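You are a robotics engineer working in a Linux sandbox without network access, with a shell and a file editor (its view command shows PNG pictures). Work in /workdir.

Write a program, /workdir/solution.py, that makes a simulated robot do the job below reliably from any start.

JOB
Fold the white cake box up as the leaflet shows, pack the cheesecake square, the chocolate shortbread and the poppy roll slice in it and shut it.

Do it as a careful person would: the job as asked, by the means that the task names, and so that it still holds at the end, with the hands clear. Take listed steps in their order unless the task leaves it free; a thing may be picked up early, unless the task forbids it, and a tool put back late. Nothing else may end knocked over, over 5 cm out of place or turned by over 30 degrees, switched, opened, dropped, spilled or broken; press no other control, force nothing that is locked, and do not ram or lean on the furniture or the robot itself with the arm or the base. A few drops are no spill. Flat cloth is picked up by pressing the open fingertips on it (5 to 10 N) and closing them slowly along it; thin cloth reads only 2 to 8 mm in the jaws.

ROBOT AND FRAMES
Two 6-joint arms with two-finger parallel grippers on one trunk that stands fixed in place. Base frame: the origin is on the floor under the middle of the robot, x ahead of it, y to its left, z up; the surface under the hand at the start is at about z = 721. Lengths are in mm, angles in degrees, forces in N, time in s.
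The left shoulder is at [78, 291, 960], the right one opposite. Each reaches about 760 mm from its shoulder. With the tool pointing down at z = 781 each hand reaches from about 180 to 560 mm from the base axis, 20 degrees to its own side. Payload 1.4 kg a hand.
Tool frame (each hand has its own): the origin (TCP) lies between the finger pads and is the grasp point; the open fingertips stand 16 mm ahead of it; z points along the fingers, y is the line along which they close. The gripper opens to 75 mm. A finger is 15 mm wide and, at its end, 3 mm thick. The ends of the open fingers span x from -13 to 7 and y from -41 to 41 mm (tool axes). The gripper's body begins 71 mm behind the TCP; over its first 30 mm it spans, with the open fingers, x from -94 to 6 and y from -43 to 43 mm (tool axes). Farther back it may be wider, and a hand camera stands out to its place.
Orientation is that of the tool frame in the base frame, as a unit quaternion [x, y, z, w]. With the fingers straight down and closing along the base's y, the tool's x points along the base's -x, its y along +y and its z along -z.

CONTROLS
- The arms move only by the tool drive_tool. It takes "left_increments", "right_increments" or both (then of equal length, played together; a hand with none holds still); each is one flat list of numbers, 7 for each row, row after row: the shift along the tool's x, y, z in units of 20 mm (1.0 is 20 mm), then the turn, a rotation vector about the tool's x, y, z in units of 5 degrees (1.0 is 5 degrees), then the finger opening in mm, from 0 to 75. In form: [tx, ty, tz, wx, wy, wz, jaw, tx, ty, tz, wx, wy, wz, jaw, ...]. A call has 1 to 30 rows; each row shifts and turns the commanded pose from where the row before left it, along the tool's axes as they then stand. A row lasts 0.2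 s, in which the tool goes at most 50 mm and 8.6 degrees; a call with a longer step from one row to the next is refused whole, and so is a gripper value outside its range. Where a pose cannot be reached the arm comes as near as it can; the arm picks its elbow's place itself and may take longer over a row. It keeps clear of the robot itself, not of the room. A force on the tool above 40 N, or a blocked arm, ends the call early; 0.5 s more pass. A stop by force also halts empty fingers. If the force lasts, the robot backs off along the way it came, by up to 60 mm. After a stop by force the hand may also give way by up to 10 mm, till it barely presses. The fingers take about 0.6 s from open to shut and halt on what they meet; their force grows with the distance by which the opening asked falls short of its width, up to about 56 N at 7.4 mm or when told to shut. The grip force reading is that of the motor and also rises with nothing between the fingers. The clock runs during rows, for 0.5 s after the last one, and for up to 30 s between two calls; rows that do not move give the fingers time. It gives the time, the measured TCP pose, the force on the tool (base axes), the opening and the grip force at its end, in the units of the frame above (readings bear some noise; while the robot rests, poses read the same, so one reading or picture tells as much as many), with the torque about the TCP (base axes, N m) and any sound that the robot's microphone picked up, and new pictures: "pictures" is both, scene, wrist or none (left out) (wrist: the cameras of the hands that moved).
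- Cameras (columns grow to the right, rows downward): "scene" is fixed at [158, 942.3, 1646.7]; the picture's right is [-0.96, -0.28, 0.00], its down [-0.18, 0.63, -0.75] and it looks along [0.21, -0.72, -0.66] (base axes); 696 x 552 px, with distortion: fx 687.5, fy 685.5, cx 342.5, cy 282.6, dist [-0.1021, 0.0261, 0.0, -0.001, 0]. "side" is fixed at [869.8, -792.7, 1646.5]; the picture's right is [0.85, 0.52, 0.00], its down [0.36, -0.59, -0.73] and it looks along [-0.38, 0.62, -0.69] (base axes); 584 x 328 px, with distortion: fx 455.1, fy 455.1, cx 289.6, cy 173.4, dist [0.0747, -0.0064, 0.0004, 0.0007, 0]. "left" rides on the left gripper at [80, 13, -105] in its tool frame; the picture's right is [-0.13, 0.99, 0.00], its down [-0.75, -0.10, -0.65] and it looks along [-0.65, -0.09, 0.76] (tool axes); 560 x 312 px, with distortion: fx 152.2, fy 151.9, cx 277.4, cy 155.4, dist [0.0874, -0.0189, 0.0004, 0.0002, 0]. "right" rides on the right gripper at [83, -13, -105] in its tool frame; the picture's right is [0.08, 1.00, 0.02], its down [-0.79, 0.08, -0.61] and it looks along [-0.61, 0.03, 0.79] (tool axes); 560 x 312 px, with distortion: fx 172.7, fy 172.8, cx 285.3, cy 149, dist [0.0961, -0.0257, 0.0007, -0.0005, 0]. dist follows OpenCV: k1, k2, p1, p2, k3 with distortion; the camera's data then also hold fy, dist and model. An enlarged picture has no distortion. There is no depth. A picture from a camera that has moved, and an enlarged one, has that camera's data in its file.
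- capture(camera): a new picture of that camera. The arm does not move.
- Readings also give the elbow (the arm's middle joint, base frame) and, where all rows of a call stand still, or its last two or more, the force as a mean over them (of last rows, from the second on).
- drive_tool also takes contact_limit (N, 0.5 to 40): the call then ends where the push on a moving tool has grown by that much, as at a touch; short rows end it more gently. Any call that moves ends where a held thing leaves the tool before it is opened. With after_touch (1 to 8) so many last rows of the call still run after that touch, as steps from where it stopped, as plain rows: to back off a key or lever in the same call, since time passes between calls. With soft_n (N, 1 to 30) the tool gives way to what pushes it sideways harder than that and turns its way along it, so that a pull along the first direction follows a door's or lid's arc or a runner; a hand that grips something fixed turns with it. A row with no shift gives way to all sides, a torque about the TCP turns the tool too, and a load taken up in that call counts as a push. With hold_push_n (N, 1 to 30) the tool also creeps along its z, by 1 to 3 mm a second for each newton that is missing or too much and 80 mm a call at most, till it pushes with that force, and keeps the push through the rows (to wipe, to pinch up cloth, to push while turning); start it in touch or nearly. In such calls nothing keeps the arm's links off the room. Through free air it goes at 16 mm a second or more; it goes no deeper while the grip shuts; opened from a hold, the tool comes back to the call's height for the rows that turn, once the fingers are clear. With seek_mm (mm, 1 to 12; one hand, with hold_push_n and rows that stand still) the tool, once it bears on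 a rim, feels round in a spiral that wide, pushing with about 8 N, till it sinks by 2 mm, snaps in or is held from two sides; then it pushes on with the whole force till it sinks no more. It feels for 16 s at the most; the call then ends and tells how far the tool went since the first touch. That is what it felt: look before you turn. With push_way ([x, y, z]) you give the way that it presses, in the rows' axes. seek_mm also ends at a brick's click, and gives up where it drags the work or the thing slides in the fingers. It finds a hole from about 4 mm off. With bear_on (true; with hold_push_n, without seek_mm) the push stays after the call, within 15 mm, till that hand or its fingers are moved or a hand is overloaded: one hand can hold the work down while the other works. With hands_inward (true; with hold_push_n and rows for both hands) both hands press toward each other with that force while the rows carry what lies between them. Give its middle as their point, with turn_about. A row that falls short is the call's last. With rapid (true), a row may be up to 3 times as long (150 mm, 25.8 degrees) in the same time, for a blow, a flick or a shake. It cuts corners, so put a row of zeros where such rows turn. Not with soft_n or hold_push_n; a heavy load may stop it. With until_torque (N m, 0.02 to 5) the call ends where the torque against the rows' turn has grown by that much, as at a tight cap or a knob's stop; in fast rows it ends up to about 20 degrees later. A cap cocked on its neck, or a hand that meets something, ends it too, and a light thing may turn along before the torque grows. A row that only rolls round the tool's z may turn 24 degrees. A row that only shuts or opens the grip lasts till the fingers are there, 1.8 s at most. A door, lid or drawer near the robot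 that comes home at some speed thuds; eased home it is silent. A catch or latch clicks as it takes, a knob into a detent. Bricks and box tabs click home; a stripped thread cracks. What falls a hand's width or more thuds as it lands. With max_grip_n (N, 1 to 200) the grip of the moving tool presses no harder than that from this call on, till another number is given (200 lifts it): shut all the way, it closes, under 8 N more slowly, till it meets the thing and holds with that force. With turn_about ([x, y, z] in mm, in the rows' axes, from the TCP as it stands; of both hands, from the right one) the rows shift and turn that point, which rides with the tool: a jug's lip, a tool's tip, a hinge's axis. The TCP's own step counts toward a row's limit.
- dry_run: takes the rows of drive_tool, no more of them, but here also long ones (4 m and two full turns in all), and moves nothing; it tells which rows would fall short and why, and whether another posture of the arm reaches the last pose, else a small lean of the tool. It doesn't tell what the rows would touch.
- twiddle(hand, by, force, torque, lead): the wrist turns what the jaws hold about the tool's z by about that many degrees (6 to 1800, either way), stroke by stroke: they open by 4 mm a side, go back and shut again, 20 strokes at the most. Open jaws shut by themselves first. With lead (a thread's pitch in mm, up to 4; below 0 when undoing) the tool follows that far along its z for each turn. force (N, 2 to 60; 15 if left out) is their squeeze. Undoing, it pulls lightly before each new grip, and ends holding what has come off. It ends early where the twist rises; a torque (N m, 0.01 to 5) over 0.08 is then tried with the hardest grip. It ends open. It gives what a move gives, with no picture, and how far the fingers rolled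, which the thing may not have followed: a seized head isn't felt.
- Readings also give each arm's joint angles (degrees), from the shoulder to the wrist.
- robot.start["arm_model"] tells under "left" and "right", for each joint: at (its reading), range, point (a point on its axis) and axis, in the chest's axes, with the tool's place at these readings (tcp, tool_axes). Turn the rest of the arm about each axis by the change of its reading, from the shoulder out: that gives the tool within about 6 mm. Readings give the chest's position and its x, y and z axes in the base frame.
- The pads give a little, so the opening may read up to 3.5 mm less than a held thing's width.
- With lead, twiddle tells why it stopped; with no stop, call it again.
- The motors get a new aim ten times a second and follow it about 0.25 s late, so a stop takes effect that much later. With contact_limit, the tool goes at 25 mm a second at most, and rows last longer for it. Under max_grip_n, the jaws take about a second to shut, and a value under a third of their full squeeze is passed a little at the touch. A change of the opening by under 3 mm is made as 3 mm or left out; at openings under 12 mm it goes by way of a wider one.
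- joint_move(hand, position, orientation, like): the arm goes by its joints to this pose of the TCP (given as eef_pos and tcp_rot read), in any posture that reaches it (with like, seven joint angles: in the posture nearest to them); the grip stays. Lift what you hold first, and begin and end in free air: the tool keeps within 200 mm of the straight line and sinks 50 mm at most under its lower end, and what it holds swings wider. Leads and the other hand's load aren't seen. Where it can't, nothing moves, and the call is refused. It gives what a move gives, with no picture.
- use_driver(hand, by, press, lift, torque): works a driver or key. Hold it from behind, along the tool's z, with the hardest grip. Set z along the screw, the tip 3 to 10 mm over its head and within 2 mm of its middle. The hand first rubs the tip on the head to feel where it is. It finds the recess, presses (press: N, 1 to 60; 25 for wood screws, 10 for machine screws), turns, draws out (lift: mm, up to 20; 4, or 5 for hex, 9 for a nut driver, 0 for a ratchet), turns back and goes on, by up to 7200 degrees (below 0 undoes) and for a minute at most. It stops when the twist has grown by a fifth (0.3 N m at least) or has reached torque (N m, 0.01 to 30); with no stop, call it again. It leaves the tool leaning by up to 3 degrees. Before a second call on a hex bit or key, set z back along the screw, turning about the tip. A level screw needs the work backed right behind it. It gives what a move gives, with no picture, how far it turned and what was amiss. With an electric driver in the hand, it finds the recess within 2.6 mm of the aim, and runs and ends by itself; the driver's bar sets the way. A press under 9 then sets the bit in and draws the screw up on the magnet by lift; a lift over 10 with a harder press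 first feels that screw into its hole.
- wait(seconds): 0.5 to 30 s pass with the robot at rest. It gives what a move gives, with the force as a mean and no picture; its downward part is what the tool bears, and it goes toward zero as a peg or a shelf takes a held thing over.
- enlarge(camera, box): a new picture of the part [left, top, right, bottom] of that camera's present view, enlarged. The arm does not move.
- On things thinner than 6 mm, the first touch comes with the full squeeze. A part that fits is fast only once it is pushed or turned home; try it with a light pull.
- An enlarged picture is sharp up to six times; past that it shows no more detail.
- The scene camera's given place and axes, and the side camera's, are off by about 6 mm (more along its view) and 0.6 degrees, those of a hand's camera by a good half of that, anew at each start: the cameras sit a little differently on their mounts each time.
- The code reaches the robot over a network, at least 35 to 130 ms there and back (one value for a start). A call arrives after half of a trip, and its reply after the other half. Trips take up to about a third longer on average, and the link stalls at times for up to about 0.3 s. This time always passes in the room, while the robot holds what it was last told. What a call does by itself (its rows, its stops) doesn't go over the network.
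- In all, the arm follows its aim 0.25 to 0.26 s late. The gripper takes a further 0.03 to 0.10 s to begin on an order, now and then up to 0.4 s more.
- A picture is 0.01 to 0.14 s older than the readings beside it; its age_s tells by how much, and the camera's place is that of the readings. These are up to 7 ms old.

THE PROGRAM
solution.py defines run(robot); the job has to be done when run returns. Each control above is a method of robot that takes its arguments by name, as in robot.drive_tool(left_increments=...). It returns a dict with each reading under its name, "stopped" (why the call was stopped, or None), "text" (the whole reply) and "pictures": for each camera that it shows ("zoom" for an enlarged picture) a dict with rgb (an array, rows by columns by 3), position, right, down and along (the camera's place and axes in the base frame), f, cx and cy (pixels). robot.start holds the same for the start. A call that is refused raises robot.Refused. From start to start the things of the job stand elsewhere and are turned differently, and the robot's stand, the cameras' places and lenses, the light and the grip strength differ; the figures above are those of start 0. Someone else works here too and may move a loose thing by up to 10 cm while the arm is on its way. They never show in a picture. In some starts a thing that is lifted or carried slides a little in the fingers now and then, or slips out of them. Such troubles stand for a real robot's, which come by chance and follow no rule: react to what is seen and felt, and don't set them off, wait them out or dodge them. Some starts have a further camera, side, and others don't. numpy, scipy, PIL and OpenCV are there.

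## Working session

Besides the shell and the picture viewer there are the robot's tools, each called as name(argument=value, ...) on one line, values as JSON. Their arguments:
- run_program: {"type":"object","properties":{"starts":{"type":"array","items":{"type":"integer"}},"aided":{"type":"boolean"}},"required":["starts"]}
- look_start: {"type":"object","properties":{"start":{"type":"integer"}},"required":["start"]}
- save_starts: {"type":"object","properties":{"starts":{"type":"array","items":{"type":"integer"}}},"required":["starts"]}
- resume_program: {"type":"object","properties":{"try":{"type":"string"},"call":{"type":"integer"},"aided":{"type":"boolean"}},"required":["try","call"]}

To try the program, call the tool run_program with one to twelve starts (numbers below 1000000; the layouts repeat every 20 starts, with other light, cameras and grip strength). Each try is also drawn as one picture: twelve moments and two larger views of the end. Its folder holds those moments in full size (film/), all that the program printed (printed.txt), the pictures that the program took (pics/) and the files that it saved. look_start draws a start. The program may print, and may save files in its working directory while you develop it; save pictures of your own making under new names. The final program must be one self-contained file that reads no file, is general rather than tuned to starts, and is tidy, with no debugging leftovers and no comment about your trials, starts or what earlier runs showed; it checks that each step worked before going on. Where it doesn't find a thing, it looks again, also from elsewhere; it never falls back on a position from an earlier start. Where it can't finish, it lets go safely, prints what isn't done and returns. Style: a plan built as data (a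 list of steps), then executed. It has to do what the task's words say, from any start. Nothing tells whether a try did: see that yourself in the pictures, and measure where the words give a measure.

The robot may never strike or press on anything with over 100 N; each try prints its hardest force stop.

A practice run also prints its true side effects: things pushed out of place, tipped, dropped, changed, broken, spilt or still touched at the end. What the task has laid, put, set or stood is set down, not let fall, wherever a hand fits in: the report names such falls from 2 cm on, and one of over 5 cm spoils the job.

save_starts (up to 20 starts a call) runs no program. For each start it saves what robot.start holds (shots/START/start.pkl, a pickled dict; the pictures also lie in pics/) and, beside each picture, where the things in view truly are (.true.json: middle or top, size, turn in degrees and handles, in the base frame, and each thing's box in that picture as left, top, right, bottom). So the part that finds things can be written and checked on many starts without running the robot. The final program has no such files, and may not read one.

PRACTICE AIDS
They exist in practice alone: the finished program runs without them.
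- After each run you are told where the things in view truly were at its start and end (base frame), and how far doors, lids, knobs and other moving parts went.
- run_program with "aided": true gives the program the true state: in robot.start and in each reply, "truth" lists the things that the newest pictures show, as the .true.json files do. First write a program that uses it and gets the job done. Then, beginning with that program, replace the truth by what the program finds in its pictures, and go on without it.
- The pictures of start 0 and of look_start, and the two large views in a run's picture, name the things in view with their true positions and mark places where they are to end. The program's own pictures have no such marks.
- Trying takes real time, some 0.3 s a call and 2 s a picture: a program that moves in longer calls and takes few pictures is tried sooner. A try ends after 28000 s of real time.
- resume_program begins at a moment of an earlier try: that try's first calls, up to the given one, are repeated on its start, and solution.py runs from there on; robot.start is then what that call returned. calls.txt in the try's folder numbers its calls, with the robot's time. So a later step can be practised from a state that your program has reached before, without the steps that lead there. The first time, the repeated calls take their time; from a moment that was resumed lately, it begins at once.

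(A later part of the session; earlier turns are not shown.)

```bash
cd /workdir && cat src/60_fold* && cat src/70_plan*
```

```text
# ---------------------------------------------------------------- folding

PRESS = 22.                                         # newtons that pin the card down
CREASE_TIME = 5.                                    # seconds for a held fold to take its set
CURLED = dict.fromkeys(family("front wall"), 68)    # the front wall, rolled but not caught
AJAR = {"back wall": 15, "lid": 5}                  # the open lid, just off the table
UPRIGHT = {"back wall": 90, "lid": 12}              # the open lid, pushed up by a finger
SHUT = {"back wall": 89, "lid": 91, "flap": 88}
LENGTHWISE = list(product((180, 0), (0, -15, 15, -30, 30)))     # azimuths and pitches with the jaws along the box


def rest_after(angle):
    """The angle to which a crease springs back."""
    return max(0., .64 * (angle - 13))


def shut_to(angle):
    """The box in its own frame, with the back wall upright and the lid at an angle."""
    return FLAT.folded({"back wall": 90, "lid": angle})


def lengthwise(ways, jaw):
    """Options for the lists of ways that a function gives for an azimuth and a pitch."""
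    for detail in LENGTHWISE:
        poses = [way.pose for part in ways(*detail) for way in part]
        yield from (Option(hand, poses, jaw, detail) for hand in HANDS)


class Folder(Handler):
    """The moves that fold the box. Each gives the folds that it expects to have made."""

    def __init__(self, rig, eyes):
        super().__init__(rig, eyes)
        self.prised = []                            # the panel and its fold before each try
        self.creased = set()                        # panels that have been pressed far over

    def across(self, name, stances, jaw, pitches, makeshifts=()):
        """Bring a hand over a crease that lies on the table, with its jaws across it.

        Gives the hand, the crease's frame, the tool's turn in it, and the outer fingertip by the opening."""
        options = [Option(hand, [H @ placed(p, rot(-Y, tilt) @ R) for p, tilt in stances], jaw, (along, way, pitch),
                          PLENTY if pitch in pitches else SCANT + 2.5)
                   for pitch, along, way in product((*pitches, *makeshifts), (0, .3, -.3, .55, -.55, .75, -.75), (1, -1))
                   for H, R in [self.edge_frame(name, along, way, pitch)] for hand in HANDS]
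        (hand, _, _, (along, way, pitch), _), = self.prepare(self.clear(options, 0, family(name) + ["lid"]))
        return hand, *self.edge_frame(name, along, way, pitch), lambda jaw: vec(HEEL * np.sign(pitch), way * jaw / 2, 16)

    def prise(self, name):
        """Lift a lying panel: one fingertip pins the card down, the other pad rolls the edge up.

        After a try that has got it no farther, the fingertip presses harder."""
        rig, length = self.rig, width_of(name)
        roll = 24 if self.box.folds[name] < 4 else 40
        hand, H, R, finger = self.across(name, (((length - 28, 0, 68), -5), ((length - 28, 0, 2), -5),
                                                ((length - 42, 0, 25), roll)), 75, (20, 15, 27), [10])
        arm, fold = rig.arms[hand], self.box.folds[name]
        reach, height = length * cosd(fold), length * sind(fold)
        press = PRESS + 2 * (sum(panel == name and abs(angle - fold) < 4 for panel, angle in self.prised) % 5)

        def stance(point, tilt, at):
            return H @ placed(point, rot(-Y, tilt) @ R, at)

        outer, inner, inward = finger(75), finger(-75), -H[:3, 0]
        rig.move(hand, stance([reach + 9, 0, 12], -5, outer))
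        rig.move(hand, stance([reach + 9, 0, -2], -5, outer), step=5)
        goal = reach - 3
        for _ in range(4):
            T = stance([goal, 0, -2], -5, outer)
            rig.move(hand, T, step=3, push=wrench(T, (outer, inward - Z)))
            short = apply(inv(H) @ arm.pose, outer)[0] - (reach - 2)
            if short < 0:
                break
            goal -= short + 2
        T = stance(apply(inv(H) @ arm.pose, outer) * [1, 1, 0] - 2 * Z, -1.2, outer)
        rig.move(hand, T, swing=2, push=wrench(T, (outer, -3 * Z)))
        rig.move(hand, raised(T, -1.5), push=wrench(T, (outer, -press / 3 * Z), (inner, -press * 2 / 3 * Z)))
        rig.jaws(hand, 68.5)
        pin = apply(inv(H) @ arm.pose, finger(-arm.width)) * [1, 1, 0] - 2 * Z
        behind, ways, top = arm.width - reach, [], fold
        for angle in np.arange(fold + 4, 100, 4):
            edge = vec(behind + length * cosd(angle), length * sind(angle))
            width = np.sqrt(edge @ edge - height ** 2)
            tilt = heading(edge) - heading((width, height))
            if tilt <= roll:
                T, top = stance(pin, tilt - 1.2, finger(-width)), angle
                squeeze = min(3.3 + .8 * len(ways), 6)
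                ways.append(Way(T, min(68.5, width - squeeze), wrench(T, (finger(-width), -press * Z))))
        rig.play({hand: ways})
        rig.wait(2)
        self.prised.append((name, fold))
        caught = arm.grip > 2
        T = stance(pin * [1, 1, 0], 5, finger(-75))
        rig.play({hand: ways[::-2] + rig.line(hand, T, jaw=75, after=ways[0])})
        rig.move(hand, raised(T, 8), raised(T, 65))
        return {name: rest_after(top) if caught else fold}

    def stand(self, name, angle):
        """Gather a half-raised panel into the jaws and crease it well past upright."""
        rig, heel = self.rig, vec(HEEL, 0, 16)
        wide = min(75, WALL * cosd(self.box.folds[name]) + 30)
        hand, H, R, _ = self.across(name, (((.36 * wide, 0, 77), 0), ((.36 * wide, 0, 6), 0), ((0, 0, 26), angle - 90)),
                                    wide, (20, 14, 27, 9))

        def astride(width, height):
            return H @ placed([.36 * width, 0, height], R, heel)

        rig.move(hand, astride(wide, 15), astride(wide, 4))
        rig.play({hand: [Way(astride(w, 4), w) for w in (*np.linspace(wide, 0, 12), 0, 0)]})
        level = max(3, apply(inv(H) @ rig.arms[hand].pose, heel)[2])
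        T = H @ about(np.zeros(3), rot(-Y, angle - 90)) @ inv(H) @ astride(0, level)
        rig.move(hand, T, swing=4, push=wrench(T, (TIP, -3 * Z)))
        rig.wait(2)
        rig.move(hand, astride(0, level))
        rig.play({hand: [Way(astride(w, level + 3), w) for w in (15, 30, 45)]})
        rig.move(hand, astride(45, 75))
        return {name: rest_after(angle - 4)}

    def overfold(self, name, force, angle):
        """Pin the card with one finger and press a standing panel far over with the other; it springs back upright."""
        rig, length = self.rig, width_of(name)
        pin = -min(71 - length * cosd(self.box.folds[name]), length + 7) * X
        reach = -pin[0] - 20
        hand, H, R, finger = self.across(name, ((pin + [45, 0, 77], 0), (pin + [38, 0, 2], 0), (pin + [17, 0, 13], 39)),
                                         75, (0, 12, -12, 24, -24))

        def on(bend):
            return reach * vec(cosd(bend), 0, sind(bend))

        def spanning(tip, pinning, bending=0.):
            width = min(np.linalg.norm(tip - pin), 75)
            T = H @ placed(pin - Z, rot(-Y, heading((tip - pin)[::2])) @ R, finger(-width))
            return Way(T, width, wrench(T, (finger(-width), -pinning * Z), (finger(width), -bending * Z)))

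        level = pin + [75, 0, 4]
        over = [spanning(level, 12), spanning(pin + [67, 0, 27], 12), spanning(on(112), 12, 1),
                spanning(on(128), 12, 3), spanning(on(143), 9, 7)]
        T = H @ placed(on(angle), rot(-Y, 33) @ R, finger(14))
        rig.move(hand, *(H @ placed(pin + offset, R) for offset in ([45, 0, 30], [38, 0, 12])), step=12)
        rig.follow(hand, spanning(level, 0), spanning(level, 6), over[0], *over, step=6)
        rig.follow(hand, Way(T, 14, wrench(T, (finger(14), -force * Z))), step=2)
        rig.wait(CREASE_TIME)
        self.creased.add(name)
        last = spanning(pin + [74, 0, 12], 0)
        rig.follow(hand, *over[:0:-1], last, step=6)
        rig.move(hand, raised(last.pose, 8), raised(last.pose, 72))
        return {**dict.fromkeys(family(name), -9), name: rest_after(angle - 1)}

    def pinches(self, name, grasps, legs, flip):
        """Ways to hold a panel by its faces while the box goes through some legs of shapes.

        A grasp is a point of the panel and the direction in which the fingers point there.
        With a lead, the closing jaws gather the panel into a later shape of the first leg."""
        frames = [shape.frame(name) for leg in legs for shape in leg]
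        for lead, (point, direction), hand in product((0, 2, 4), grasps, HANDS):
            z = vec(cosd(direction), sind(direction), 0)
            arc = [F @ placed([*point, 0], np.c_[np.cross(flip * Z, z), flip * Z, z]) for F in frames[lead:]]
            first = placed(legs[0][0].at(name, *point), arc[0][:3, :3], (0, -flip * min(12, 4 * lead), 16))
            yield Option(hand, [backed(first, 55), first, *arc], 56, (len(legs[0]) - lead, direction, flip, lead))

    def ear(self, name):
        """Pinch an ear and bend it far in, while the other hand holds the box down."""
        rig, (g, end) = self.rig, np.sign(PANELS[name].hinge[:2])
        keen, legs, point = g * end, self.box.legs({name: 160}, {name: 96}), (121 * g, 131 * end)
        work, hold = self.prepare(
            (option for flip, leans in ((keen, (0, 15, -12)), (-keen, (15, 6, 25)))
             for option in self.pinches(name, [(point, 90 + 90 * g + keen * lean) for lean in leans], legs, flip)),
            [*self.holds(product((0, -45 * g), (-60, -115, -180) if end > 0 else (50, -220, -290))),
             *self.handles(["front wall"] * int(end < 0), [0], 0)])
        hand, (_, first, *arc), _, (farthest, *_), _ = work
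        take, leave = (self.seize, self.release) if "front wall" in hold.detail else (self.hold, self.let_go)
        take(hold)
        rig.move(hand, first, step=12)
        rig.follow(hand, *[Way(arc[0], 0)] * 3)
        rig.move(hand, *arc[1:farthest], swing=7)
        rig.wait(CREASE_TIME)
        rig.move(hand, *arc[farthest:], swing=7)
        rig.jaws(hand, 36)
        rig.move(hand, backed(arc[-1], 55))
        leave(hold)
        return {name: 90}

    def front(self):
        """Raise the front wall, roll the inner wall over the ears and squeeze its tabs home."""
        rig = self.rig

        def bent(*angles):
            return FLAT.folded(dict(zip(family("front wall"), angles)))

        def ways(azimuth, pitch):
            def way(point, tilt, width, up=0.):
                at = (HEEL * np.sign(pitch), cosd(azimuth) * width / 2, 16 - up)
                return Way(self.box.T @ placed(point, rot(-X, tilt) @ downward(azimuth, pitch), at), width)

            def rolled(top, inner, height, clear):
                shape = bent(90, top, inner)
                point = shape.at("inner wall", 0, 183, -1)
                span = shape.at("front wall", 0, 89.6 + height, -1 - clear) - point
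                return way(point, np.clip(-heading(span[1:]), 0, 38), np.linalg.norm(span))

            under = [way([0, 210, z], 40, 0) for z in (60, 12, 2)]
            up = [way(bent(*a).at("inner wall", 0, 194, -4), 40, 0, 15) for a in ((5, 2, 2), (15, 7, 7), (30, 10, 10))]
            up += [way(bent(*a).at("inner wall", 0, 182, -3), 40, width) for a, width in (((56, 8, 8), 30), ((80, 7, 7), 56))]
            return under, up, [rolled(*knot) for knot in ((40, 13, 44, 4), (75, 13, 34, 4), (92, 28, 24, 3), (92, 55, 20, 2))]

        work, hold = self.prepare(lengthwise(ways, 30),
                                  self.handles(("near side", "far side"), (3, -2), 35, (0, .45, -.45, .8, -.8)))
        hand, (under, up, roll) = work.hand, ways(*work.detail)
        _, _, leaning, upright, lifted = hold.poses
        down = wrench(leaning, (TIP, -15 * Z))
        self.seize(hold)
        rig.follow(hand, *under, step=20)
        rig.move(hold.hand, lifted, step=10)
        rig.follow(hand, up[0])
        rig.follow(hold.hand, Way(leaning, 0))
        rig.move(hold.hand, leaning, push=down)
        rig.follow(hand, *up[1:])
        rig.move(hold.hand, upright, push=down)
        rig.follow(hand, *roll, step=5, swing=3)
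        try:
            self.latch(hand, downward(*work.detail), HEEL * np.sign(work.detail[1]))
        finally:
            if "click" in rig.heard:
                self.eyes.believe(self.box.folded(LATCHED))
        self.release(hold)
        return CURLED

    def latch(self, hand, R, corner):
        """Squeeze the tabs along the base, slide them into their slots and press on the wall till they click."""
        rig, arm = self.rig, self.rig.arms[hand]

        def at(y, height):
            return self.box.T @ placed([0, y, height], R, (corner, 0, 16))

        def astride(height, width, jaw=None):
            return Way(at(90.5 - width / 2, height), width if jaw is None else jaw)

        def press(T, force):
            rig.move(hand, T, push=wrench(T, (TIP, -force * Z)))
            rig.move(hand, T)

        rig.heard = ""
        for height, rise in ((12, 6), (8, 12), (5, 18)):
            rig.follow(hand, astride(height, 22))
            rig.follow(hand, astride(height + rise / 2, 12), *[astride(height + rise, 7, 0)] * 3)
            doubled = arm.width < 8.5
            if doubled:
                rig.jaws(hand, 0, max_grip_n=9)
                press(astride(5, 7).pose, 15)
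            ridge = apply(inv(self.box.T) @ arm.pose, TIP)[1] - 1.5
            rig.play({hand: [astride(8, 22)] * 3}, max_grip_n=200)
            if doubled and "click" not in rig.heard:
                rig.follow(hand, astride(WALL + 14, 22), *[Way(at(ridge, WALL + z), 0) for z in (14, 14, 5)], step=14)
                rig.settle(hand, 1)
                rig.move(hand, at(ridge, WALL - 2))
                press(at(ridge, WALL), PRESS)
                rig.follow(hand, Way(at(ridge, WALL + 14), 0), *[astride(WALL + 14, 22)] * 2)
            if "click" in rig.heard:
                break
        rig.move(hand, astride(75, 22).pose)

    def leaning(self, azimuth, pitch, point, tilt, force=(0, 0, 0)):
        """The shut fingertips at a point of the box, with the hand leaning toward the box's back."""
        T = self.box.T @ placed(point, rot(X, tilt) @ downward(azimuth, pitch), (HEEL * np.sign(pitch), 0, 16))
        return Way(T, 0, wrench(T, (TIP, self.box.T[:3, :3] @ force)))

    def under_lid(self, reach, *detail):
        """Ways that take the fingertips under the lid, and ways that push it upright."""
        return ([self.leaning(*detail, [0, -reach - y, z], 45) for y, z in ((62, 85), (42, 11), (0, 7))],
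                [self.leaning(*detail, FLAT.folded({"back wall": a, "lid": 12}).at("lid", 0, -reach, -4),
                              np.clip(95 - a, 20, 45)) for a in range(10, 91, 10)])

    def push_up(self, hand, hold, up):
        """Push lid and back wall upright from below, while the front wall is held down."""
        rig, level = self.rig, hold.poses[2]
        rig.move(hold.hand, level, swing=3, push=wrench(level, (TIP, -6 * Z)))
        rig.follow(hand, *up, step=20)
        rig.wait(CREASE_TIME)
        self.eyes.look(UPRIGHT)
        if self.box.folds["back wall"] < 70:
            raise Failure("the lid has not come up")

    def raise_back(self):
        """Tip the box to get a finger under the lid and crease the back wall; then lay the lid back to work on it."""
        rig = self.rig

        def ways(*detail):
            down = [self.leaning(*detail, FLAT.folded({"back wall": a}).at("lid", 0, -333, -4), np.clip(95 - a, 20, 45))
                    for a in (85, 70, 55, 40, 25)]
            onto = [self.leaning(*detail, [0, y, z], 20) for y, z in ((-375, 125), (-350, 200), (-240, 170), (-240, 2))]
            return *self.under_lid(333, *detail), down + onto

        work, hold = self.prepare(lengthwise(ways, 0), self.handles(["front wall"], (0, 12), 42), shapes=self.box.legs(UPRIGHT)[0])
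        (under, up, down), (_, _, level, tipped, lifted) = ways(*work.detail), hold.poses
        self.seize(hold)
        rig.follow(work.hand, under[1], step=20)
        rig.move(hold.hand, tipped, swing=3)
        rig.follow(work.hand, under[2], up[0], step=15)
        self.push_up(work.hand, hold, up[1:])
        rig.follow(work.hand, *down, step=20)
        rig.move(hold.hand, lifted, step=10)
        rig.wait(CREASE_TIME)
        rig.move(hold.hand, level, step=10)
        self.let_go(work)
        self.release(hold)
        return {"back wall": 0, "lid": 0}

    def lid_angle(self):
        return self.box.folds["back wall"] + self.box.folds["lid"]

    def lift_lid(self):
        """Swing the lid up by a wing so that it stays off the table; tipping the box would upset the pastries."""
        def swung(grip):
            arc = [about(self.box.at("base", *PANELS["back wall"].hinge), rot(self.box.T[:3, 0], -angle)) @ grip.poses[2]
                   for angle in (*range(10, 71, 10), 55, 40, 30)]
            return grip._replace(poses=[*grip.poses[:3], *arc, raised(arc[-1], 65)])

        work, = self.prepare(map(swung, self.handles(["near wing", "far wing"], [-12], 0)), shapes=self.box.legs(UPRIGHT)[0])
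        self.seize(work)
        self.rig.move(work.hand, *work.poses[3:-4])
        self.rig.wait(CREASE_TIME)
        self.rig.move(work.hand, *work.poses[-4:-1])
        self.release(work._replace(poses=work.poses[::-1]))
        return AJAR

    def shut(self):
        """One hand brings the lid over; the other bends the flap in behind the front wall."""
        rig = self.rig

        def pushing(*detail):
            over = [self.leaning(*detail, shut_to(lid).at("lid", 0, -141.6 - s, -1), tilt,
                                 90 / s * vec(0, cosd(lid), -sind(lid)))
                    for lid, s, tilt in ((22, 130, 22), (34, 110, 27), (46, 90, 33), (56, 78, 39), (68, 70, 44))]
            brace = [self.leaning(*detail, [0, y, z], 44) for y, z in ((-35, 98), (-108, 70), (-105, 40), (-92, 40), (-140, 92))]
            return *self.under_lid(293, *detail), over, brace

        def blocking(*detail):
            return [[self.leaning(*detail, [0, y, z], -52) for y, z in ((145, 70), (110, 22), (94, 22))]]

        def tucking(azimuth, pitch):
            def astride(lid, ahead, below, lift=0, force=0):
                back = shut_to(lid).at("lid", 0, -282, -1)
                span = shut_to(lid).at("lid", 0, -313.6) + [0, ahead, -below] - back
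                width = np.linalg.norm(span)
                T = self.box.T @ placed(back + lift * Z, rot(X, heading(span[1:])) @ downward(azimuth, pitch),
                                        (HEEL * np.sign(pitch), cosd(azimuth) * width / 2, 16))
                return Way(T, width, wrench(T, (TIP, -force * self.box.T[:3, 1])))

            return ([astride(*knot) for knot in ((66, 42, 22, 50), (66, 42, 22), (69, 25, 22))],
                    [astride(*knot) for knot in ((69, -3, 22, 0, 1.5), (78, -4, 21, 0, 1.5), (82, 2, 5), (84, -10, 0), (90, -10, 0))])

        low = self.lid_angle() < 60
        work, *holds, block, tuck = self.prepare(lengthwise(pushing, 0), *[self.handles(["front wall"], [0], 0)] * int(low),
                                                 lengthwise(blocking, 0), lengthwise(tucking, 60),
                                                 shapes=self.box.legs(UPRIGHT)[0])
        for hold in holds:
            under, up = self.under_lid(293, *work.detail)
            self.seize(hold)
            self.push_up(work.hand, hold, under[1:] + up)
            self.release(hold)
            self.eyes.look()
        rear, (under, up, over, (*brace, away)) = work.hand, pushing(*work.detail)
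        fore, (against,), (straddle, inward) = block.hand, blocking(*block.detail), tucking(*tuck.detail)
        rig.follow(fore, *against, step=15)
        if not low:
            rig.follow(rear, *under, *up, step=20)
        rig.follow(rear, *over)
        rig.move(fore, against[1].pose, against[0].pose, raised(against[0].pose, 90), straddle[0].pose)
        self.eyes.believe(self.box.folded({"lid": 67}))
        rig.follow(fore, *straddle)
        rig.follow(rear, *brace)
        for way in inward:
            rig.follow(fore, way, step=5)
        self.eyes.believe(self.box.folded(SHUT))
        rig.wait(2 * CREASE_TIME)
        self.let_go(tuck)
        rig.move(rear, away.pose)
        return SHUT

    def is_shut(self):
        """Whether the lid is seen with its front edge down at the rim, where the bent flap can only hang inside."""
        _, ahead, height = apply(inv(self.box.T), self.box.at("flap", 0, -313.6))
        return ahead > 60 and height < WALL + 9 and self.box.folds["flap"] > 50 and self.eyes.makes_out("lid")


# ---------------------------------------------------------------- the plan

MISHAPS = Failure, ValueError, LookupError          # the latter two: pictures in which nothing can be fitted

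# A step acts till it is done; where there is no test, the act checks itself. It may make some folds.
Step = namedtuple("Step", "title act done folds tries", defaults=[None, None, 4])


def make_plan(rig, eyes):
    """The job as a list of stages, each a list of steps that build on each other."""
    folder, packer = Folder(rig, eyes), Packer(rig, eyes)

    def bent(name, least):
        return lambda: eyes.box.folds[name] >= least

    def stood(name, angle):
        return [Step(f"prise the {name} off the table", partial(folder.prise, name), bent(name, 24), {name: 30}, 15),
                Step(f"stand the {name} up", partial(folder.stand, name, angle), bent(name, 56), {name: 65}, 6)]

    def squared(name, force, angle):
        def done():
            return name in folder.creased and eyes.box.folds[name] >= rest_after(angle) - 5

        return [*stood(name, 127),
                Step(f"crease the {name} square", partial(folder.overfold, name, force, angle), done, {name: 85}, 6)]

    def ears(end):
        return [Step(f"turn the {name} in", partial(folder.ear, name), bent(name, 83), {name: 80})
                for name in (f"far {end} ear", f"near {end} ear")]

    cleared = Step("take the pastries off the card", packer.put_aside, lambda: not packer.on_card(), None, 6)
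    return [[Step("find the blank", eyes.survey)],
            [cleared, *squared("far side", 14, 150)],
            squared("near side", 14, 150),
            [*ears("front"), Step("roll the front wall over the ears", folder.front, bent("inner wall", 80), CURLED)],
            ears("back"),
            [cleared, Step("raise the back wall and the lid", folder.raise_back, None, {"back wall": 40, "lid": 10}, 5)],
            [*squared("far wing", 22, 160), *squared("near wing", 22, 160), *stood("flap", 122),
             *(Step(f"pack the {name}", partial(packer.pack, name), partial(packer.packed, name), None, 10) for name in PASTRIES)],
            [Step("lift the lid off the table", folder.lift_lid, lambda: folder.lid_angle() > 8, AJAR),
             Step("shut the lid", folder.shut, folder.is_shut, {"back wall": 25, "lid": 25, "flap": 70}, 6)]]


def recover(step, failure, rig, eyes):
    """After a mishap: make room if it was lacking, let go, and take stock, from elsewhere if need be."""
    if isinstance(failure, Crowded):
        with suppress(Failure):
            Packer(rig, eyes).put_aside()
    else:
        rig.shunned += rig.chosen
    rig.retreat()
    if eyes.palettes:
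        try:
            eyes.look(step.folds)
        except MISHAPS:
            eyes.look(step.folds, elsewhere=True)


def carry_out(stage, rig, eyes):
    """Work at the first step that is not done till all are; one that takes long is tried in other postures."""
    tried, passed, rig.shunned = [], [], []
    while step := next((s for s in stage if not (s.done() if s.done else s in passed)), None):
        if tried.count(step) == step.tries:
            raise Failure(f"{step.tries} tries to {step.title} have failed")
        tried.append(step)
        if tried.count(step) > step.tries / 4:
            rig.shunned += rig.chosen
        note("STEP", step.title)
        try:
            eyes.look(step.act())
            passed.append(step)
        except MISHAPS as failure:
            print(f"Trouble on trying to {step.title}: {failure}")
            recover(step, failure, rig, eyes)


def run(robot):
    rig = Rig(robot)
    eyes = Eyes(rig)
    plan = make_plan(rig, eyes)
    try:
        while plan:
            carry_out(plan[0], rig, eyes)
            plan.pop(0)
        print("The box is folded, packed and shut.")
    except MISHAPS as failure:
        left = [step.title for stage in plan for step in stage if not (eyes.box and step.done and step.done())]
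        print(f"Stopped, since {failure}. Not done: " + "; ".join(dict.fromkeys(left)))
    for hand in HANDS:
        with suppress(Failure):
            rig.park(hand)
```

```bash
cd /workdir && rm -rf old/src_080 && cp -r src old/src_080 && ./mk 'calls=1500' && wc -l solution.py && cat lg | head -40
```

```text
2408 solution.py
#!/usr/bin/env python3
"""lg run [from_call [to_call]] : compact log"""
import sys,glob,re
a=int(sys.argv[2]) if len(sys.argv)>2 else 0; b=int(sys.argv[3]) if len(sys.argv)>3 else 9999
for p in sorted(glob.glob(f'/workdir/runs/{sys.argv[1]}*')):
    o=p[14:]; n=0
    for l in open(p+'/log.txt'):
        m=re.search(r'#(\d+)',l); n=int(m[1]) if m else n
        if (l.startswith('    #') and len(sys.argv)<5 and 'stopped' not in l) or not a<=n<=b or l.startswith('merit 12'): continue
        l=re.sub(r"cpu\d+|the | off| table|chosen|'|\.0\b|,(?= )|look",'',l.rstrip()).replace('left','L').replace('right','R')[:200]
        o+=('\n' if l.startswith(('#','    #','END')) else ' ')+re.sub(' +',' ',l.strip())
    print(o if len(o)<5000 else o[:1500]+"\n...CUT...\n"+o[-3400:])
```

run_program(starts=[213,216,225,229,222,231], aided=true)

```text
start 213: the program ran to its end; ended at 1176 s after 792 calls; force stops 0; side effects: cb poppy broken; picture: runs/080_start213/film.png
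truly, at the start (base frame, mm): white cake box middle [345.0, 120.0, 721.0], turned 155.0 degrees; cheesecake square middle [375.0, -227.0, 733.0], turned -51.0 degrees; white cake box inside top [344.0, 119.0, 722.0], turned 155.0 degrees; chocolate shortbread middle [541.0, -11.0, 733.0], turned -112.0 degrees; poppy roll slice middle [590.0, 154.0, 731.0], turned -14.0 degrees; white cake box left lid wing middle [340.0, -134.0, 721.0], turned to 0.0 degrees (shut 90.0, open 0.0); white cake box left back ear middle [397.0, -32.0, 721.0], turned to 0.0 degrees (shut 90.0, open 0.0); white cake box lid middle [248.0, -87.0, 721.0], turned to 0.0 degrees (shut 90.0, open 0.0); white cake box lid flap middle [203.0, -184.0, 721.0], turned to 0.0 degrees (shut 90.0, open 0.0); white cake box back wall middle [296.0, 15.0, 721.0], turned to -0.0 degrees (shut 90.0, open 0.0); white cake box right side middle [244.0, 167.0, 721.0], turned to 0.0 degrees (shut 90.0, open 0.0); leaflet middle [636.0, -242.0, 853.0], turned -104.0 degrees; white cake box right front ear middle [293.0, 273.0, 721.0], turned to -0.0 degrees (shut 90.0, open 0.0); white cake box front wall middle [394.0, 224.0, 721.0], turned to -0.0 degrees (shut 90.0, open 0.0); white cake box right lid wing middle [153.0, -46.0, 721.0], turned to 0.0 degrees (shut 90.0, open 0.0); white cake box right back ear middle [195.0, 63.0, 721.0], turned to 0.0 degrees (shut 90.0, open 0.0)
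truly, at the end (base frame, mm): white cake box middle [374.0, 364.0, 721.0], turned 174.0 degrees; cheesecake square middle [408.0, 324.0, 735.0], turned -3.0 degrees; white cake box inside top [374.0, 363.0, 722.0], turned 174.0 degrees; chocolate shortbread middle [338.0, 330.0, 733.0], turned -97.0 degrees; poppy roll slice middle [374.0, 396.0, 733.0], turned 79.0 degrees; white cake box right side middle [289.0, 373.0, 748.0], turned to 90.3 degrees (shut 90.0, open 0.0); white cake box right back ear middle [308.0, 284.0, 747.0], turned to 92.5 degrees (shut 90.0, open 0.0); white cake box right front ear middle [327.0, 457.0, 747.0], turned to 89.6 degrees (shut 90.0, open 0.0); white cake box wall top middle [383.0, 451.0, 774.0], turned to 88.4 degrees (shut 90.0, open 0.0); white cake box back wall middle [362.0, 249.0, 722.0], turned to 1.6 degrees (shut 90.0, open 0.0); white cake box inner wall middle [383.0, 448.0, 748.0], turned to 90.8 degrees (shut 90.0, open 0.0); white cake box front wall middle [384.0, 453.0, 748.0], turned to 89.5 degrees (shut 90.0, open 0.0); white cake box left back ear middle [423.0, 272.0, 747.0], turned to 92.5 degrees (shut 90.0, open 0.0); fork middle [115.0, -506.0, 767.0], turned -14.0 degrees; white cake box right lid wing middle [271.0, 142.0, 743.0], turned to 99.4 degrees (shut 90.0, open 0.0); white cake box left side middle [460.0, 355.0, 748.0], turned to 90.3 degrees (shut 90.0, open 0.0)
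truly, parts that move: white cake box left lid wing turns from 90 (shut) to 0 (open) degrees: 0 at the start, 0 to 165.9 on the way, 97.5 at the end; white cake box left back ear turns from 90 (shut) to 0 (open) degrees: 0 at the start, -27.5 to 159.4 on the way, 92.5 at the end; white cake box lid turns from 90 (shut) to 0 (open) degrees: 0 at the start, -2.9 to 11.7 on the way, -1.7 at the end; white cake box lid flap turns from 90 (shut) to 0 (open) degrees: 0 at the start, 0 to 117.5 on the way, 65 at the end; white cake box back wall turns from 90 (shut) to 0 (open) degrees: -0 at the start, -15.4 to 63.5 on the way, 1.6 at the end; white cake box right side turns from 90 (shut) to 0 (open) degrees: 0 at the start, 0 to 151.1 on the way, 90.3 at the end; white cake box right front ear turns from 90 (shut) to 0 (open) degrees: -0 at the start, -24.4 to 159.2 on the way, 89.6 at the end; white cake box front wall turns from 90 (shut) to 0 (open) degrees: -0 at the start, -0 to 90.5 on the way, 89.5 at the end
Trouble on trying to pack the poppy roll slice: the poppy roll slice has moved
Trouble on trying to pack the poppy roll slice: stopped in row 8 (left hand): the held thing left the tool; the commanded pose is now the measured one
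Stopped, since 4 tries to lift the lid off the table have failed. Not done: lift the lid off the table; shut the lid

start 216: the program ran to its end; ended at 1083 s after 750 calls; force stops 3, the hardest at 55 N; side effects: none; picture: runs/080_start216/film.png
truly, at the start (base frame, mm): white cake box middle [301.0, -9.0, 721.0], turned 166.0 degrees; cheesecake square middle [494.0, 203.0, 732.0], turned -166.0 degrees; white cake box inside top [301.0, -10.0, 722.0], turned 166.0 degrees; chocolate shortbread middle [518.0, 101.0, 731.0], turned -164.0 degrees; poppy roll slice middle [534.0, -28.0, 732.0], turned -141.0 degrees; white cake box back wall middle [273.0, -121.0, 721.0], turned to -0.0 degrees (shut 90.0, open 0.0); white cake box inner wall middle [343.0, 157.0, 721.0], turned to -0.0 degrees (shut 90.0, open 0.0); white cake box wall top middle [336.0, 130.0, 721.0], turned to -0.0 degrees (shut 90.0, open 0.0); white cake box right back ear middle [165.0, -93.0, 721.0], turned to 0.0 degrees (shut 90.0, open 0.0); white cake box front wall middle [329.0, 103.0, 721.0], turned to -0.0 degrees (shut 90.0, open 0.0); white cake box right front ear middle [221.0, 131.0, 721.0], turned to -0.0 degrees (shut 90.0, open 0.0); white cake box right side middle [192.0, 18.0, 721.0], turned to 0.0 degrees (shut 90.0, open 0.0); white cake box left back ear middle [381.0, -148.0, 721.0], turned to 0.0 degrees (shut 90.0, open 0.0); white cake box lid middle [245.0, -230.0, 721.0], turned to 0.0 degrees (shut 90.0, open 0.0); white cake box left side middle [410.0, -37.0, 721.0], turned to -0.0 degrees (shut 90.0, open 0.0); white cake box right lid wing middle [144.0, -208.0, 721.0], turned to 0.0 degrees (shut 90.0, open 0.0)
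truly, at the end (base frame, mm): white cake box middle [351.0, 165.0, 721.0], turned -174.0 degrees; cheesecake square middle [401.0, 132.0, 733.0], turned -176.0 degrees; white cake box inside top [352.0, 163.0, 722.0], turned -174.0 degrees; chocolate shortbread middle [328.0, 125.0, 731.0], turned -176.0 degrees; poppy roll slice middle [351.0, 195.0, 732.0], turned 137.0 degrees; white cake box wall top middle [343.0, 252.0, 773.0], turned to 88.0 degrees (shut 90.0, open 0.0); white cake box front wall middle [343.0, 254.0, 747.0], turned to 89.5 degrees (shut 90.0, open 0.0); white cake box inner wall middle [343.0, 249.0, 747.0], turned to 91.2 degrees (shut 90.0, open 0.0); white cake box left front ear middle [399.0, 257.0, 746.0], turned to 89.6 degrees (shut 90.0, open 0.0); white cake box right side middle [266.0, 156.0, 747.0], turned to 91.2 degrees (shut 90.0, open 0.0); fork middle [270.0, -555.0, 766.0], turned 4.0 degrees; white cake box lid flap middle [383.0, -154.0, 752.0], turned to 67.5 degrees (shut 90.0, open 0.0); white cake box left side middle [437.0, 173.0, 747.0], turned to 90.7 degrees (shut 90.0, open 0.0); white cake box right lid wing middle [295.0, -72.0, 747.0], turned to 98.4 degrees (shut 90.0, open 0.0); white cake box right back ear middle [302.0, 73.0, 746.0], turned to 91.3 degrees (shut 90.0, open 0.0); white cake box left back ear middle [417.0, 84.0, 746.0], turned to 92.2 degrees (shut 90.0, open 0.0)
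truly, parts that move: white cake box back wall turns from 90 (shut) to 0 (open) degrees: -0 at the start, -24.3 to 56.8 on the way, 0 at the end; white cake box inner wall turns from 90 (shut) to 0 (open) degrees: -0 at the start, -0 to 108.5 on the way, 91.2 at the end; white cake box wall top turns from 90 (shut) to 0 (open) degrees: -0 at the start, -0 to 101.4 on the way, 88 at the end; white cake box right back ear turns from 90 (shut) to 0 (open) degrees: 0 at the start, -15.5 to 157 on the way, 91.3 at the end; white cake box front wall turns from 90 (shut) to 0 (open) degrees: -0 at the start, -0 to 90.3 on the way, 89.5 at the end; white cake box right front ear turns from 90 (shut) to 0 (open) degrees: -0 at the start, -15 to 159.2 on the way, 89.6 at the end; white cake box right side turns from 90 (shut) to 0 (open) degrees: 0 at the start, 0 to 148 on the way, 91.2 at the end; white cake box left back ear turns from 90 (shut) to 0 (open) degrees: 0 at the start, -23.2 to 158.7 on the way, 92.2 at the end
Trouble on trying to prise the near side off the table: stopped in row 1 (left hand): the force on the tool passed its limit at 55 N (the readings are from after the stop); the commanded pose is now the measured one
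Trouble on trying to crease the near side square: stopped in row 3 (left hand): the force on the tool passed its limit at 40 N (the readings are from after the stop); the commanded pose is now the measured one
Trouble on trying to crease the far wing square: stopped in row 12 (right hand): the force on the tool passed its limit at 40 N (the readings are from after the stop); the commanded pose is now the measured one
Stopped, since 4 tries to lift the lid off the table have failed. Not done: lift the lid off the table; shut the lid

start 225: the program ran to its end; ended at 1236 s after 805 calls; force stops 1, the hardest at 41 N; side effects: none; picture: runs/080_start225/film.png
truly, at the start (base frame, mm): white cake box middle [418.0, -66.0, 721.0], turned 171.0 degrees; cheesecake square middle [598.0, 92.0, 734.0], turned -85.0 degrees; white cake box inside top [418.0, -68.0, 722.0], turned 171.0 degrees; chocolate shortbread middle [497.0, 198.0, 730.0], turned 73.0 degrees; poppy roll slice middle [683.0, -8.0, 733.0], turned -28.0 degrees; white cake box right side middle [308.0, -49.0, 721.0], turned to 0.0 degrees (shut 90.0, open 0.0); white cake box right back ear middle [290.0, -162.0, 721.0], turned to 0.0 degrees (shut 90.0, open 0.0); white cake box right front ear middle [326.0, 66.0, 721.0], turned to -0.0 degrees (shut 90.0, open 0.0); white cake box back wall middle [400.0, -181.0, 721.0], turned to -0.0 degrees (shut 90.0, open 0.0); white cake box inner wall middle [445.0, 104.0, 721.0], turned to -0.0 degrees (shut 90.0, open 0.0); white cake box wall top middle [441.0, 76.0, 721.0], turned to -0.0 degrees (shut 90.0, open 0.0); white cake box front wall middle [437.0, 48.0, 721.0], turned to -0.0 degrees (shut 90.0, open 0.0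); white cake box right lid wing middle [280.0, -279.0, 721.0], turned to 0.0 degrees (shut 90.0, open 0.0); white cake box lid middle [382.0, -291.0, 721.0], turned to -0.0 degrees (shut 90.0, open 0.0); white cake box left side middle [529.0, -84.0, 721.0], turned to -0.0 degrees (shut 90.0, open 0.0); white cake box left back ear middle [511.0, -198.0, 721.0], turned to 0.0 degrees (shut 90.0, open 0.0)
truly, at the end (base frame, mm): white cake box middle [358.0, 148.0, 721.0], turned -178.0 degrees; cheesecake square middle [398.0, 114.0, 734.0], turned -88.0 degrees; white cake box inside top [358.0, 147.0, 722.0], turned -178.0 degrees; chocolate shortbread middle [338.0, 113.0, 732.0], turned 91.0 degrees; poppy roll slice middle [358.0, 180.0, 733.0], turned 49.0 degrees; white cake box wall top middle [354.0, 236.0, 773.0], turned to 91.3 degrees (shut 90.0, open 0.0); white cake box right front ear middle [298.0, 234.0, 747.0], turned to 89.6 degrees (shut 90.0, open 0.0); white cake box front wall middle [354.0, 238.0, 747.0], turned to 89.5 degrees (shut 90.0, open 0.0); white cake box inner wall middle [355.0, 233.0, 747.0], turned to 87.9 degrees (shut 90.0, open 0.0); white cake box left front ear middle [411.0, 238.0, 746.0], turned to 89.6 degrees (shut 90.0, open 0.0); white cake box right side middle [272.0, 145.0, 747.0], turned to 90.0 degrees (shut 90.0, open 0.0); white cake box lid flap middle [369.0, -173.0, 743.0], turned to 67.3 degrees (shut 90.0, open 0.0); white cake box right lid wing middle [287.0, -86.0, 743.0], turned to 98.6 degrees (shut 90.0, open 0.0); white cake box left side middle [443.0, 151.0, 747.0], turned to 91.1 degrees (shut 90.0, open 0.0); white cake box right back ear middle [302.0, 61.0, 747.0], turned to 93.0 degrees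 (shut 90.0, open 0.0); leaflet middle [562.0, 373.0, 853.0], turned 130.0 degrees
truly, parts that move: white cake box right side turns from 90 (shut) to 0 (open) degrees: 0 at the start, 0 to 151.6 on the way, 90 at the end; white cake box right back ear turns from 90 (shut) to 0 (open) degrees: 0 at the start, -25.7 to 160 on the way, 93 at the end; white cake box right front ear turns from 90 (shut) to 0 (open) degrees: -0 at the start, -25.2 to 159.3 on the way, 89.6 at the end; white cake box back wall turns from 90 (shut) to 0 (open) degrees: -0 at the start, -7.5 to 61.4 on the way, 0 at the end; white cake box inner wall turns from 90 (shut) to 0 (open) degrees: -0 at the start, -0 to 108.4 on the way, 87.9 at the end; white cake box wall top turns from 90 (shut) to 0 (open) degrees: -0 at the start, -0 to 102.1 on the way, 91.3 at the end; white cake box front wall turns from 90 (shut) to 0 (open) degrees: -0 at the start, -0 to 90.5 on the way, 89.5 at the end; white cake box right lid wing turns from 90 (shut) to 0 (open) degrees: 0 at the start, 0 to 167.6 on the way, 98.6 at the end
Trouble on trying to prise the near side off the table: stopped in row 2 (left hand): the force on the tool passed its limit at 41 N (the readings are from after the stop); the commanded pose is now the measured one
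Trouble on trying to pack the chocolate shortbread: the chocolate shortbread has moved
Stopped, since 4 tries to lift the lid off the table have failed. Not done: lift the lid off the table; shut the lid

start 229: the program ran to its end; ended at 1268 s after 813 calls; force stops 0; side effects: none; picture: runs/080_start229/film.png
truly, at the start (base frame, mm): white cake box middle [313.0, 30.0, 724.0], turned -163.0 degrees; cheesecake square middle [511.0, -46.0, 736.0], turned -121.0 degrees; white cake box inside top [313.0, 29.0, 725.0], turned -163.0 degrees; chocolate shortbread middle [483.0, 66.0, 736.0], turned -83.0 degrees; poppy roll slice middle [454.0, 216.0, 736.0], turned -22.0 degrees; white cake box right back ear middle [240.0, -113.0, 724.0], turned to 0.0 degrees (shut 90.0, open 0.0); white cake box right side middle [206.0, -3.0, 724.0], turned to -0.0 degrees (shut 90.0, open 0.0); white cake box back wall middle [347.0, -80.0, 724.0], turned to -0.0 degrees (shut 90.0, open 0.0); white cake box wall top middle [270.0, 168.0, 724.0], turned to -0.0 degrees (shut 90.0, open 0.0); white cake box inner wall middle [262.0, 194.0, 724.0], turned to -0.0 degrees (shut 90.0, open 0.0); white cake box front wall middle [278.0, 141.0, 724.0], turned to -0.0 degrees (shut 90.0, open 0.0); white cake box left front ear middle [385.0, 175.0, 724.0], turned to -0.0 degrees (shut 90.0, open 0.0); white cake box right lid wing middle [283.0, -222.0, 724.0], turned to 0.0 degrees (shut 90.0, open 0.0); white cake box lid middle [380.0, -187.0, 724.0], turned to 0.0 degrees (shut 90.0, open 0.0); white cake box right front ear middle [171.0, 108.0, 724.0], turned to -0.0 degrees (shut 90.0, open 0.0); white cake box left back ear middle [453.0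, -46.0, 724.0], turned to -0.0 degrees (shut 90.0, open 0.0)
truly, at the end (base frame, mm): white cake box middle [332.0, 26.0, 724.0], turned -161.0 degrees; cheesecake square middle [377.0, 4.0, 736.0], turned -163.0 degrees; white cake box inside top [332.0, 24.0, 725.0], turned -161.0 degrees; chocolate shortbread middle [300.0, -17.0, 736.0], turned -74.0 degrees; poppy roll slice middle [314.0, 59.0, 736.0], turned -109.0 degrees; white cake box right lid wing middle [333.0, -219.0, 746.0], turned to 98.5 degrees (shut 90.0, open 0.0); fork middle [368.0, -502.0, 769.0], turned 29.0 degrees; white cake box wall top middle [303.0, 108.0, 776.0], turned to 88.6 degrees (shut 90.0, open 0.0); white cake box lid flap middle [438.0, -279.0, 745.0], turned to 66.5 degrees (shut 90.0, open 0.0); white cake box front wall middle [302.0, 110.0, 750.0], turned to 89.5 degrees (shut 90.0, open 0.0); white cake box left front ear middle [356.0, 127.0, 750.0], turned to 89.6 degrees (shut 90.0, open 0.0); white cake box inner wall middle [304.0, 106.0, 751.0], turned to 90.6 degrees (shut 90.0, open 0.0); white cake box right front ear middle [249.0, 89.0, 750.0], turned to 89.6 degrees (shut 90.0, open 0.0); white cake box lid middle [406.0, -189.0, 725.0], turned to -2.1 degrees (shut 90.0, open 0.0); leaflet middle [552.0, 406.0, 856.0], turned 105.0 degrees; white cake box right back ear middle [305.0, -75.0, 750.0], turned to 91.8 degrees (shut 90.0, open 0.0)
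truly, parts that move: white cake box right back ear turns from 90 (shut) to 0 (open) degrees: 0 at the start, -25.2 to 158.8 on the way, 91.8 at the end; white cake box right side turns from 90 (shut) to 0 (open) degrees: -0 at the start, -0 to 151.4 on the way, 90 at the end; white cake box back wall turns from 90 (shut) to 0 (open) degrees: -0 at the start, -13.8 to 65.2 on the way, 1.7 at the end; white cake box wall top turns from 90 (shut) to 0 (open) degrees: -0 at the start, -0 to 102 on the way, 88.6 at the end; white cake box inner wall turns from 90 (shut) to 0 (open) degrees: -0 at the start, -0 to 107 on the way, 90.6 at the end; white cake box front wall turns from 90 (shut) to 0 (open) degrees: -0 at the start, -0 to 90.4 on the way, 89.5 at the end; white cake box left front ear turns from 90 (shut) to 0 (open) degrees: -0 at the start, -26.8 to 159.1 on the way, 89.6 at the end; white cake box right lid wing turns from 90 (shut) to 0 (open) degrees: 0 at the start, 0 to 167.6 on the way, 98.5 at the end
Stopped, since 4 tries to lift the lid off the table have failed. Not done: lift the lid off the table; shut the lid

start 222: the program ran to its end; ended at 1036 s after 663 calls; force stops 0; side effects: none; picture: runs/080_start222/film.png
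truly, at the start (base frame, mm): white cake box middle [308.0, 171.0, 714.0], turned -174.0 degrees; cheesecake square middle [480.0, 250.0, 727.0], turned 11.0 degrees; white cake box inside top [308.0, 169.0, 715.0], turned -174.0 degrees; chocolate shortbread middle [465.0, 411.0, 722.0], turned 90.0 degrees; poppy roll slice middle [507.0, 70.0, 725.0], turned -1.0 degrees; white cake box back wall middle [319.0, 55.0, 714.0], turned to -0.0 degrees (shut 90.0, open 0.0); white cake box right back ear middle [208.0, 45.0, 714.0], turned to 0.0 degrees (shut 90.0, open 0.0); white cake box lid middle [330.0, -56.0, 714.0], turned to 0.0 degrees (shut 90.0, open 0.0); white cake box right lid wing middle [228.0, -70.0, 714.0], turned to 0.0 degrees (shut 90.0, open 0.0); white cake box left back ear middle [430.0, 67.0, 714.0], turned to 0.0 degrees (shut 90.0, open 0.0); white cake box left lid wing middle [434.0, -50.0, 714.0], turned to 0.0 degrees (shut 90.0, open 0.0); white cake box right side middle [196.0, 160.0, 714.0], turned to 0.0 degrees (shut 90.0, open 0.0); white cake box lid flap middle [341.0, -163.0, 714.0], turned to 0.0 degrees (shut 90.0, open 0.0); white cake box inner wall middle [291.0, 342.0, 714.0], turned to -0.0 degrees (shut 90.0, open 0.0); white cake box wall top middle [294.0, 314.0, 714.0], turned to -0.0 degrees (shut 90.0, open 0.0); white cake box front wall middle [297.0, 286.0, 714.0], turned to -0.0 degrees (shut 90.0, open 0.0)
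truly, at the end (base frame, mm): white cake box middle [319.0, 233.0, 714.0], turned -164.0 degrees; cheesecake square middle [483.0, 251.0, 727.0], turned 6.0 degrees; white cake box inside top [319.0, 232.0, 715.0], turned -164.0 degrees; chocolate shortbread middle [465.0, 411.0, 722.0], turned 90.0 degrees; poppy roll slice middle [507.0, 70.0, 725.0], turned -1.0 degrees; white cake box wall top middle [294.0, 317.0, 766.0], turned to 88.7 degrees (shut 90.0, open 0.0); white cake box front wall middle [294.0, 319.0, 740.0], turned to 89.5 degrees (shut 90.0, open 0.0); white cake box inner wall middle [295.0, 314.0, 740.0], turned to 90.5 degrees (shut 90.0, open 0.0); fork middle [351.0, -408.0, 759.0], turned 13.0 degrees; white cake box right side middle [236.0, 209.0, 740.0], turned to 89.8 degrees (shut 90.0, open 0.0); white cake box left side middle [401.0, 257.0, 740.0], turned to 90.6 degrees (shut 90.0, open 0.0); white cake box right back ear middle [287.0, 134.0, 739.0], turned to 93.2 degrees (shut 90.0, open 0.0); white cake box left back ear middle [398.0, 167.0, 739.0], turned to 93.3 degrees (shut 90.0, open 0.0); white cake box back wall middle [351.0, 122.0, 714.0], turned to -0.0 degrees (shut 90.0, open 0.0); boiled egg half middle [435.0, -571.0, 769.0], turned -165.0 degrees; soup plate middle [438.0, -589.0, 777.0], turned -95.0 degrees
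truly, parts that move: white cake box back wall turns from 90 (shut) to 0 (open) degrees: -0 at the start, -15.7 to 90.1 on the way, -0 at the end; white cake box right back ear turns from 90 (shut) to 0 (open) degrees: 0 at the start, -27.7 to 159.6 on the way, 93.2 at the end; white cake box lid turns from 90 (shut) to 0 (open) degrees: 0 at the start, -10.4 to 11.6 on the way, 0 at the end; white cake box right lid wing turns from 90 (shut) to 0 (open) degrees: 0 at the start, 0 to 1.6 on the way, 1.1 at the end; white cake box left back ear turns from 90 (shut) to 0 (open) degrees: 0 at the start, -25.2 to 159.7 on the way, 93.3 at the end; white cake box left lid wing turns from 90 (shut) to 0 (open) degrees: 0 at the start, 0 to 87.1 on the way, 49.3 at the end; white cake box right side turns from 90 (shut) to 0 (open) degrees: 0 at the start, 0 to 152.9 on the way, 89.8 at the end; white cake box lid flap turns from 90 (shut) to 0 (open) degrees: 0 at the start, 0 to 5.6 on the way, 1.1 at the end
Stopped, since 15 tries to prise the far wing off the table have failed. Not done: prise the far wing off the table; stand the far wing up; crease the far wing square; prise the near wing off the table; stand the near wing up; crease the near wing square; prise the flap off the table; stand the flap up; pack the cheesecake square; pack the chocolate shortbread; pack the poppy roll slice; shut the lid

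start 231: the program ran to its end; ended at 1178 s after 811 calls; force stops 0; side effects: none; picture: runs/080_start231/film.png
truly, at the start (base frame, mm): white cake box middle [291.0, 139.0, 721.0], turned -172.0 degrees; cheesecake square middle [519.0, 40.0, 734.0], turned -83.0 degrees; white cake box inside top [291.0, 138.0, 722.0], turned -172.0 degrees; chocolate shortbread middle [495.0, 227.0, 733.0], turned 104.0 degrees; poppy roll slice middle [523.0, -107.0, 731.0], turned -107.0 degrees; white cake box lid middle [321.0, -86.0, 721.0], turned to 0.0 degrees (shut 90.0, open 0.0); white cake box front wall middle [276.0, 254.0, 721.0], turned to -0.0 degrees (shut 90.0, open 0.0); white cake box back wall middle [306.0, 25.0, 721.0], turned to -0.0 degrees (shut 90.0, open 0.0); white cake box left lid wing middle [424.0, -77.0, 721.0], turned to 0.0 degrees (shut 90.0, open 0.0); white cake box right lid wing middle [219.0, -104.0, 721.0], turned to 0.0 degrees (shut 90.0, open 0.0); white cake box left front ear middle [387.0, 269.0, 721.0], turned to -0.0 degrees (shut 90.0, open 0.0); white cake box wall top middle [272.0, 282.0, 721.0], turned to -0.0 degrees (shut 90.0, open 0.0); white cake box lid flap middle [335.0, -193.0, 721.0], turned to 0.0 degrees (shut 90.0, open 0.0); white cake box left side middle [402.0, 154.0, 721.0], turned to 0.0 degrees (shut 90.0, open 0.0); white cake box inner wall middle [269.0, 310.0, 721.0], turned to -0.0 degrees (shut 90.0, open 0.0); white cake box left back ear middle [417.0, 40.0, 721.0], turned to 0.0 degrees (shut 90.0, open 0.0)
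truly, at the end (base frame, mm): white cake box middle [360.0, 140.0, 721.0], turned -178.0 degrees; cheesecake square middle [398.0, 106.0, 734.0], turned -89.0 degrees; white cake box inside top [360.0, 138.0, 722.0], turned -178.0 degrees; chocolate shortbread middle [323.0, 107.0, 733.0], turned 91.0 degrees; poppy roll slice middle [358.0, 171.0, 733.0], turned -31.0 degrees; fork middle [273.0, -471.0, 766.0], turned 7.0 degrees; white cake box wall top middle [358.0, 227.0, 773.0], turned to 88.3 degrees (shut 90.0, open 0.0); white cake box front wall middle [357.0, 229.0, 747.0], turned to 89.5 degrees (shut 90.0, open 0.0); white cake box inner wall middle [358.0, 224.0, 748.0], turned to 90.9 degrees (shut 90.0, open 0.0); white cake box lid flap middle [369.0, -183.0, 742.0], turned to 66.5 degrees (shut 90.0, open 0.0); white cake box left front ear middle [414.0, 229.0, 746.0], turned to 89.6 degrees (shut 90.0, open 0.0); white cake box right side middle [274.0, 137.0, 747.0], turned to 89.5 degrees (shut 90.0, open 0.0); white cake box right lid wing middle [287.0, -94.0, 742.0], turned to 98.1 degrees (shut 90.0, open 0.0); white cake box left side middle [446.0, 142.0, 747.0], turned to 90.6 degrees (shut 90.0, open 0.0); white cake box lid middle [366.0, -88.0, 721.0], turned to 0.2 degrees (shut 90.0, open 0.0); white cake box right back ear middle [304.0, 52.0, 747.0], turned to 92.5 degrees (shut 90.0, open 0.0)
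truly, parts that move: white cake box lid turns from 90 (shut) to 0 (open) degrees: 0 at the start, -3 to 16.9 on the way, 0.2 at the end; white cake box front wall turns from 90 (shut) to 0 (open) degrees: -0 at the start, -1.7 to 90.4 on the way, 89.5 at the end; white cake box back wall turns from 90 (shut) to 0 (open) degrees: -0 at the start, -4.3 to 61.6 on the way, 0 at the end; white cake box left lid wing turns from 90 (shut) to 0 (open) degrees: 0 at the start, 0 to 166 on the way, 97.3 at the end; white cake box right lid wing turns from 90 (shut) to 0 (open) degrees: 0 at the start, 0 to 166.9 on the way, 98.1 at the end; white cake box left front ear turns from 90 (shut) to 0 (open) degrees: -0 at the start, -27.7 to 160.1 on the way, 89.6 at the end; white cake box wall top turns from 90 (shut) to 0 (open) degrees: -0 at the start, -0 to 100.6 on the way, 88.3 at the end; white cake box lid flap turns from 90 (shut) to 0 (open) degrees: 0 at the start, 0 to 121.5 on the way, 66.5 at the end
Trouble on trying to pack the cheesecake square: stopped in row 8 (left hand): the held thing left the tool; the commanded pose is now the measured one
Trouble on trying to pack the poppy roll slice: stopped in row 6 (right hand): the held thing left the tool; the commanded pose is now the measured one
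Stopped, since 4 tries to lift the lid off the table have failed. Not done: lift the lid off the table; shut the lid
```

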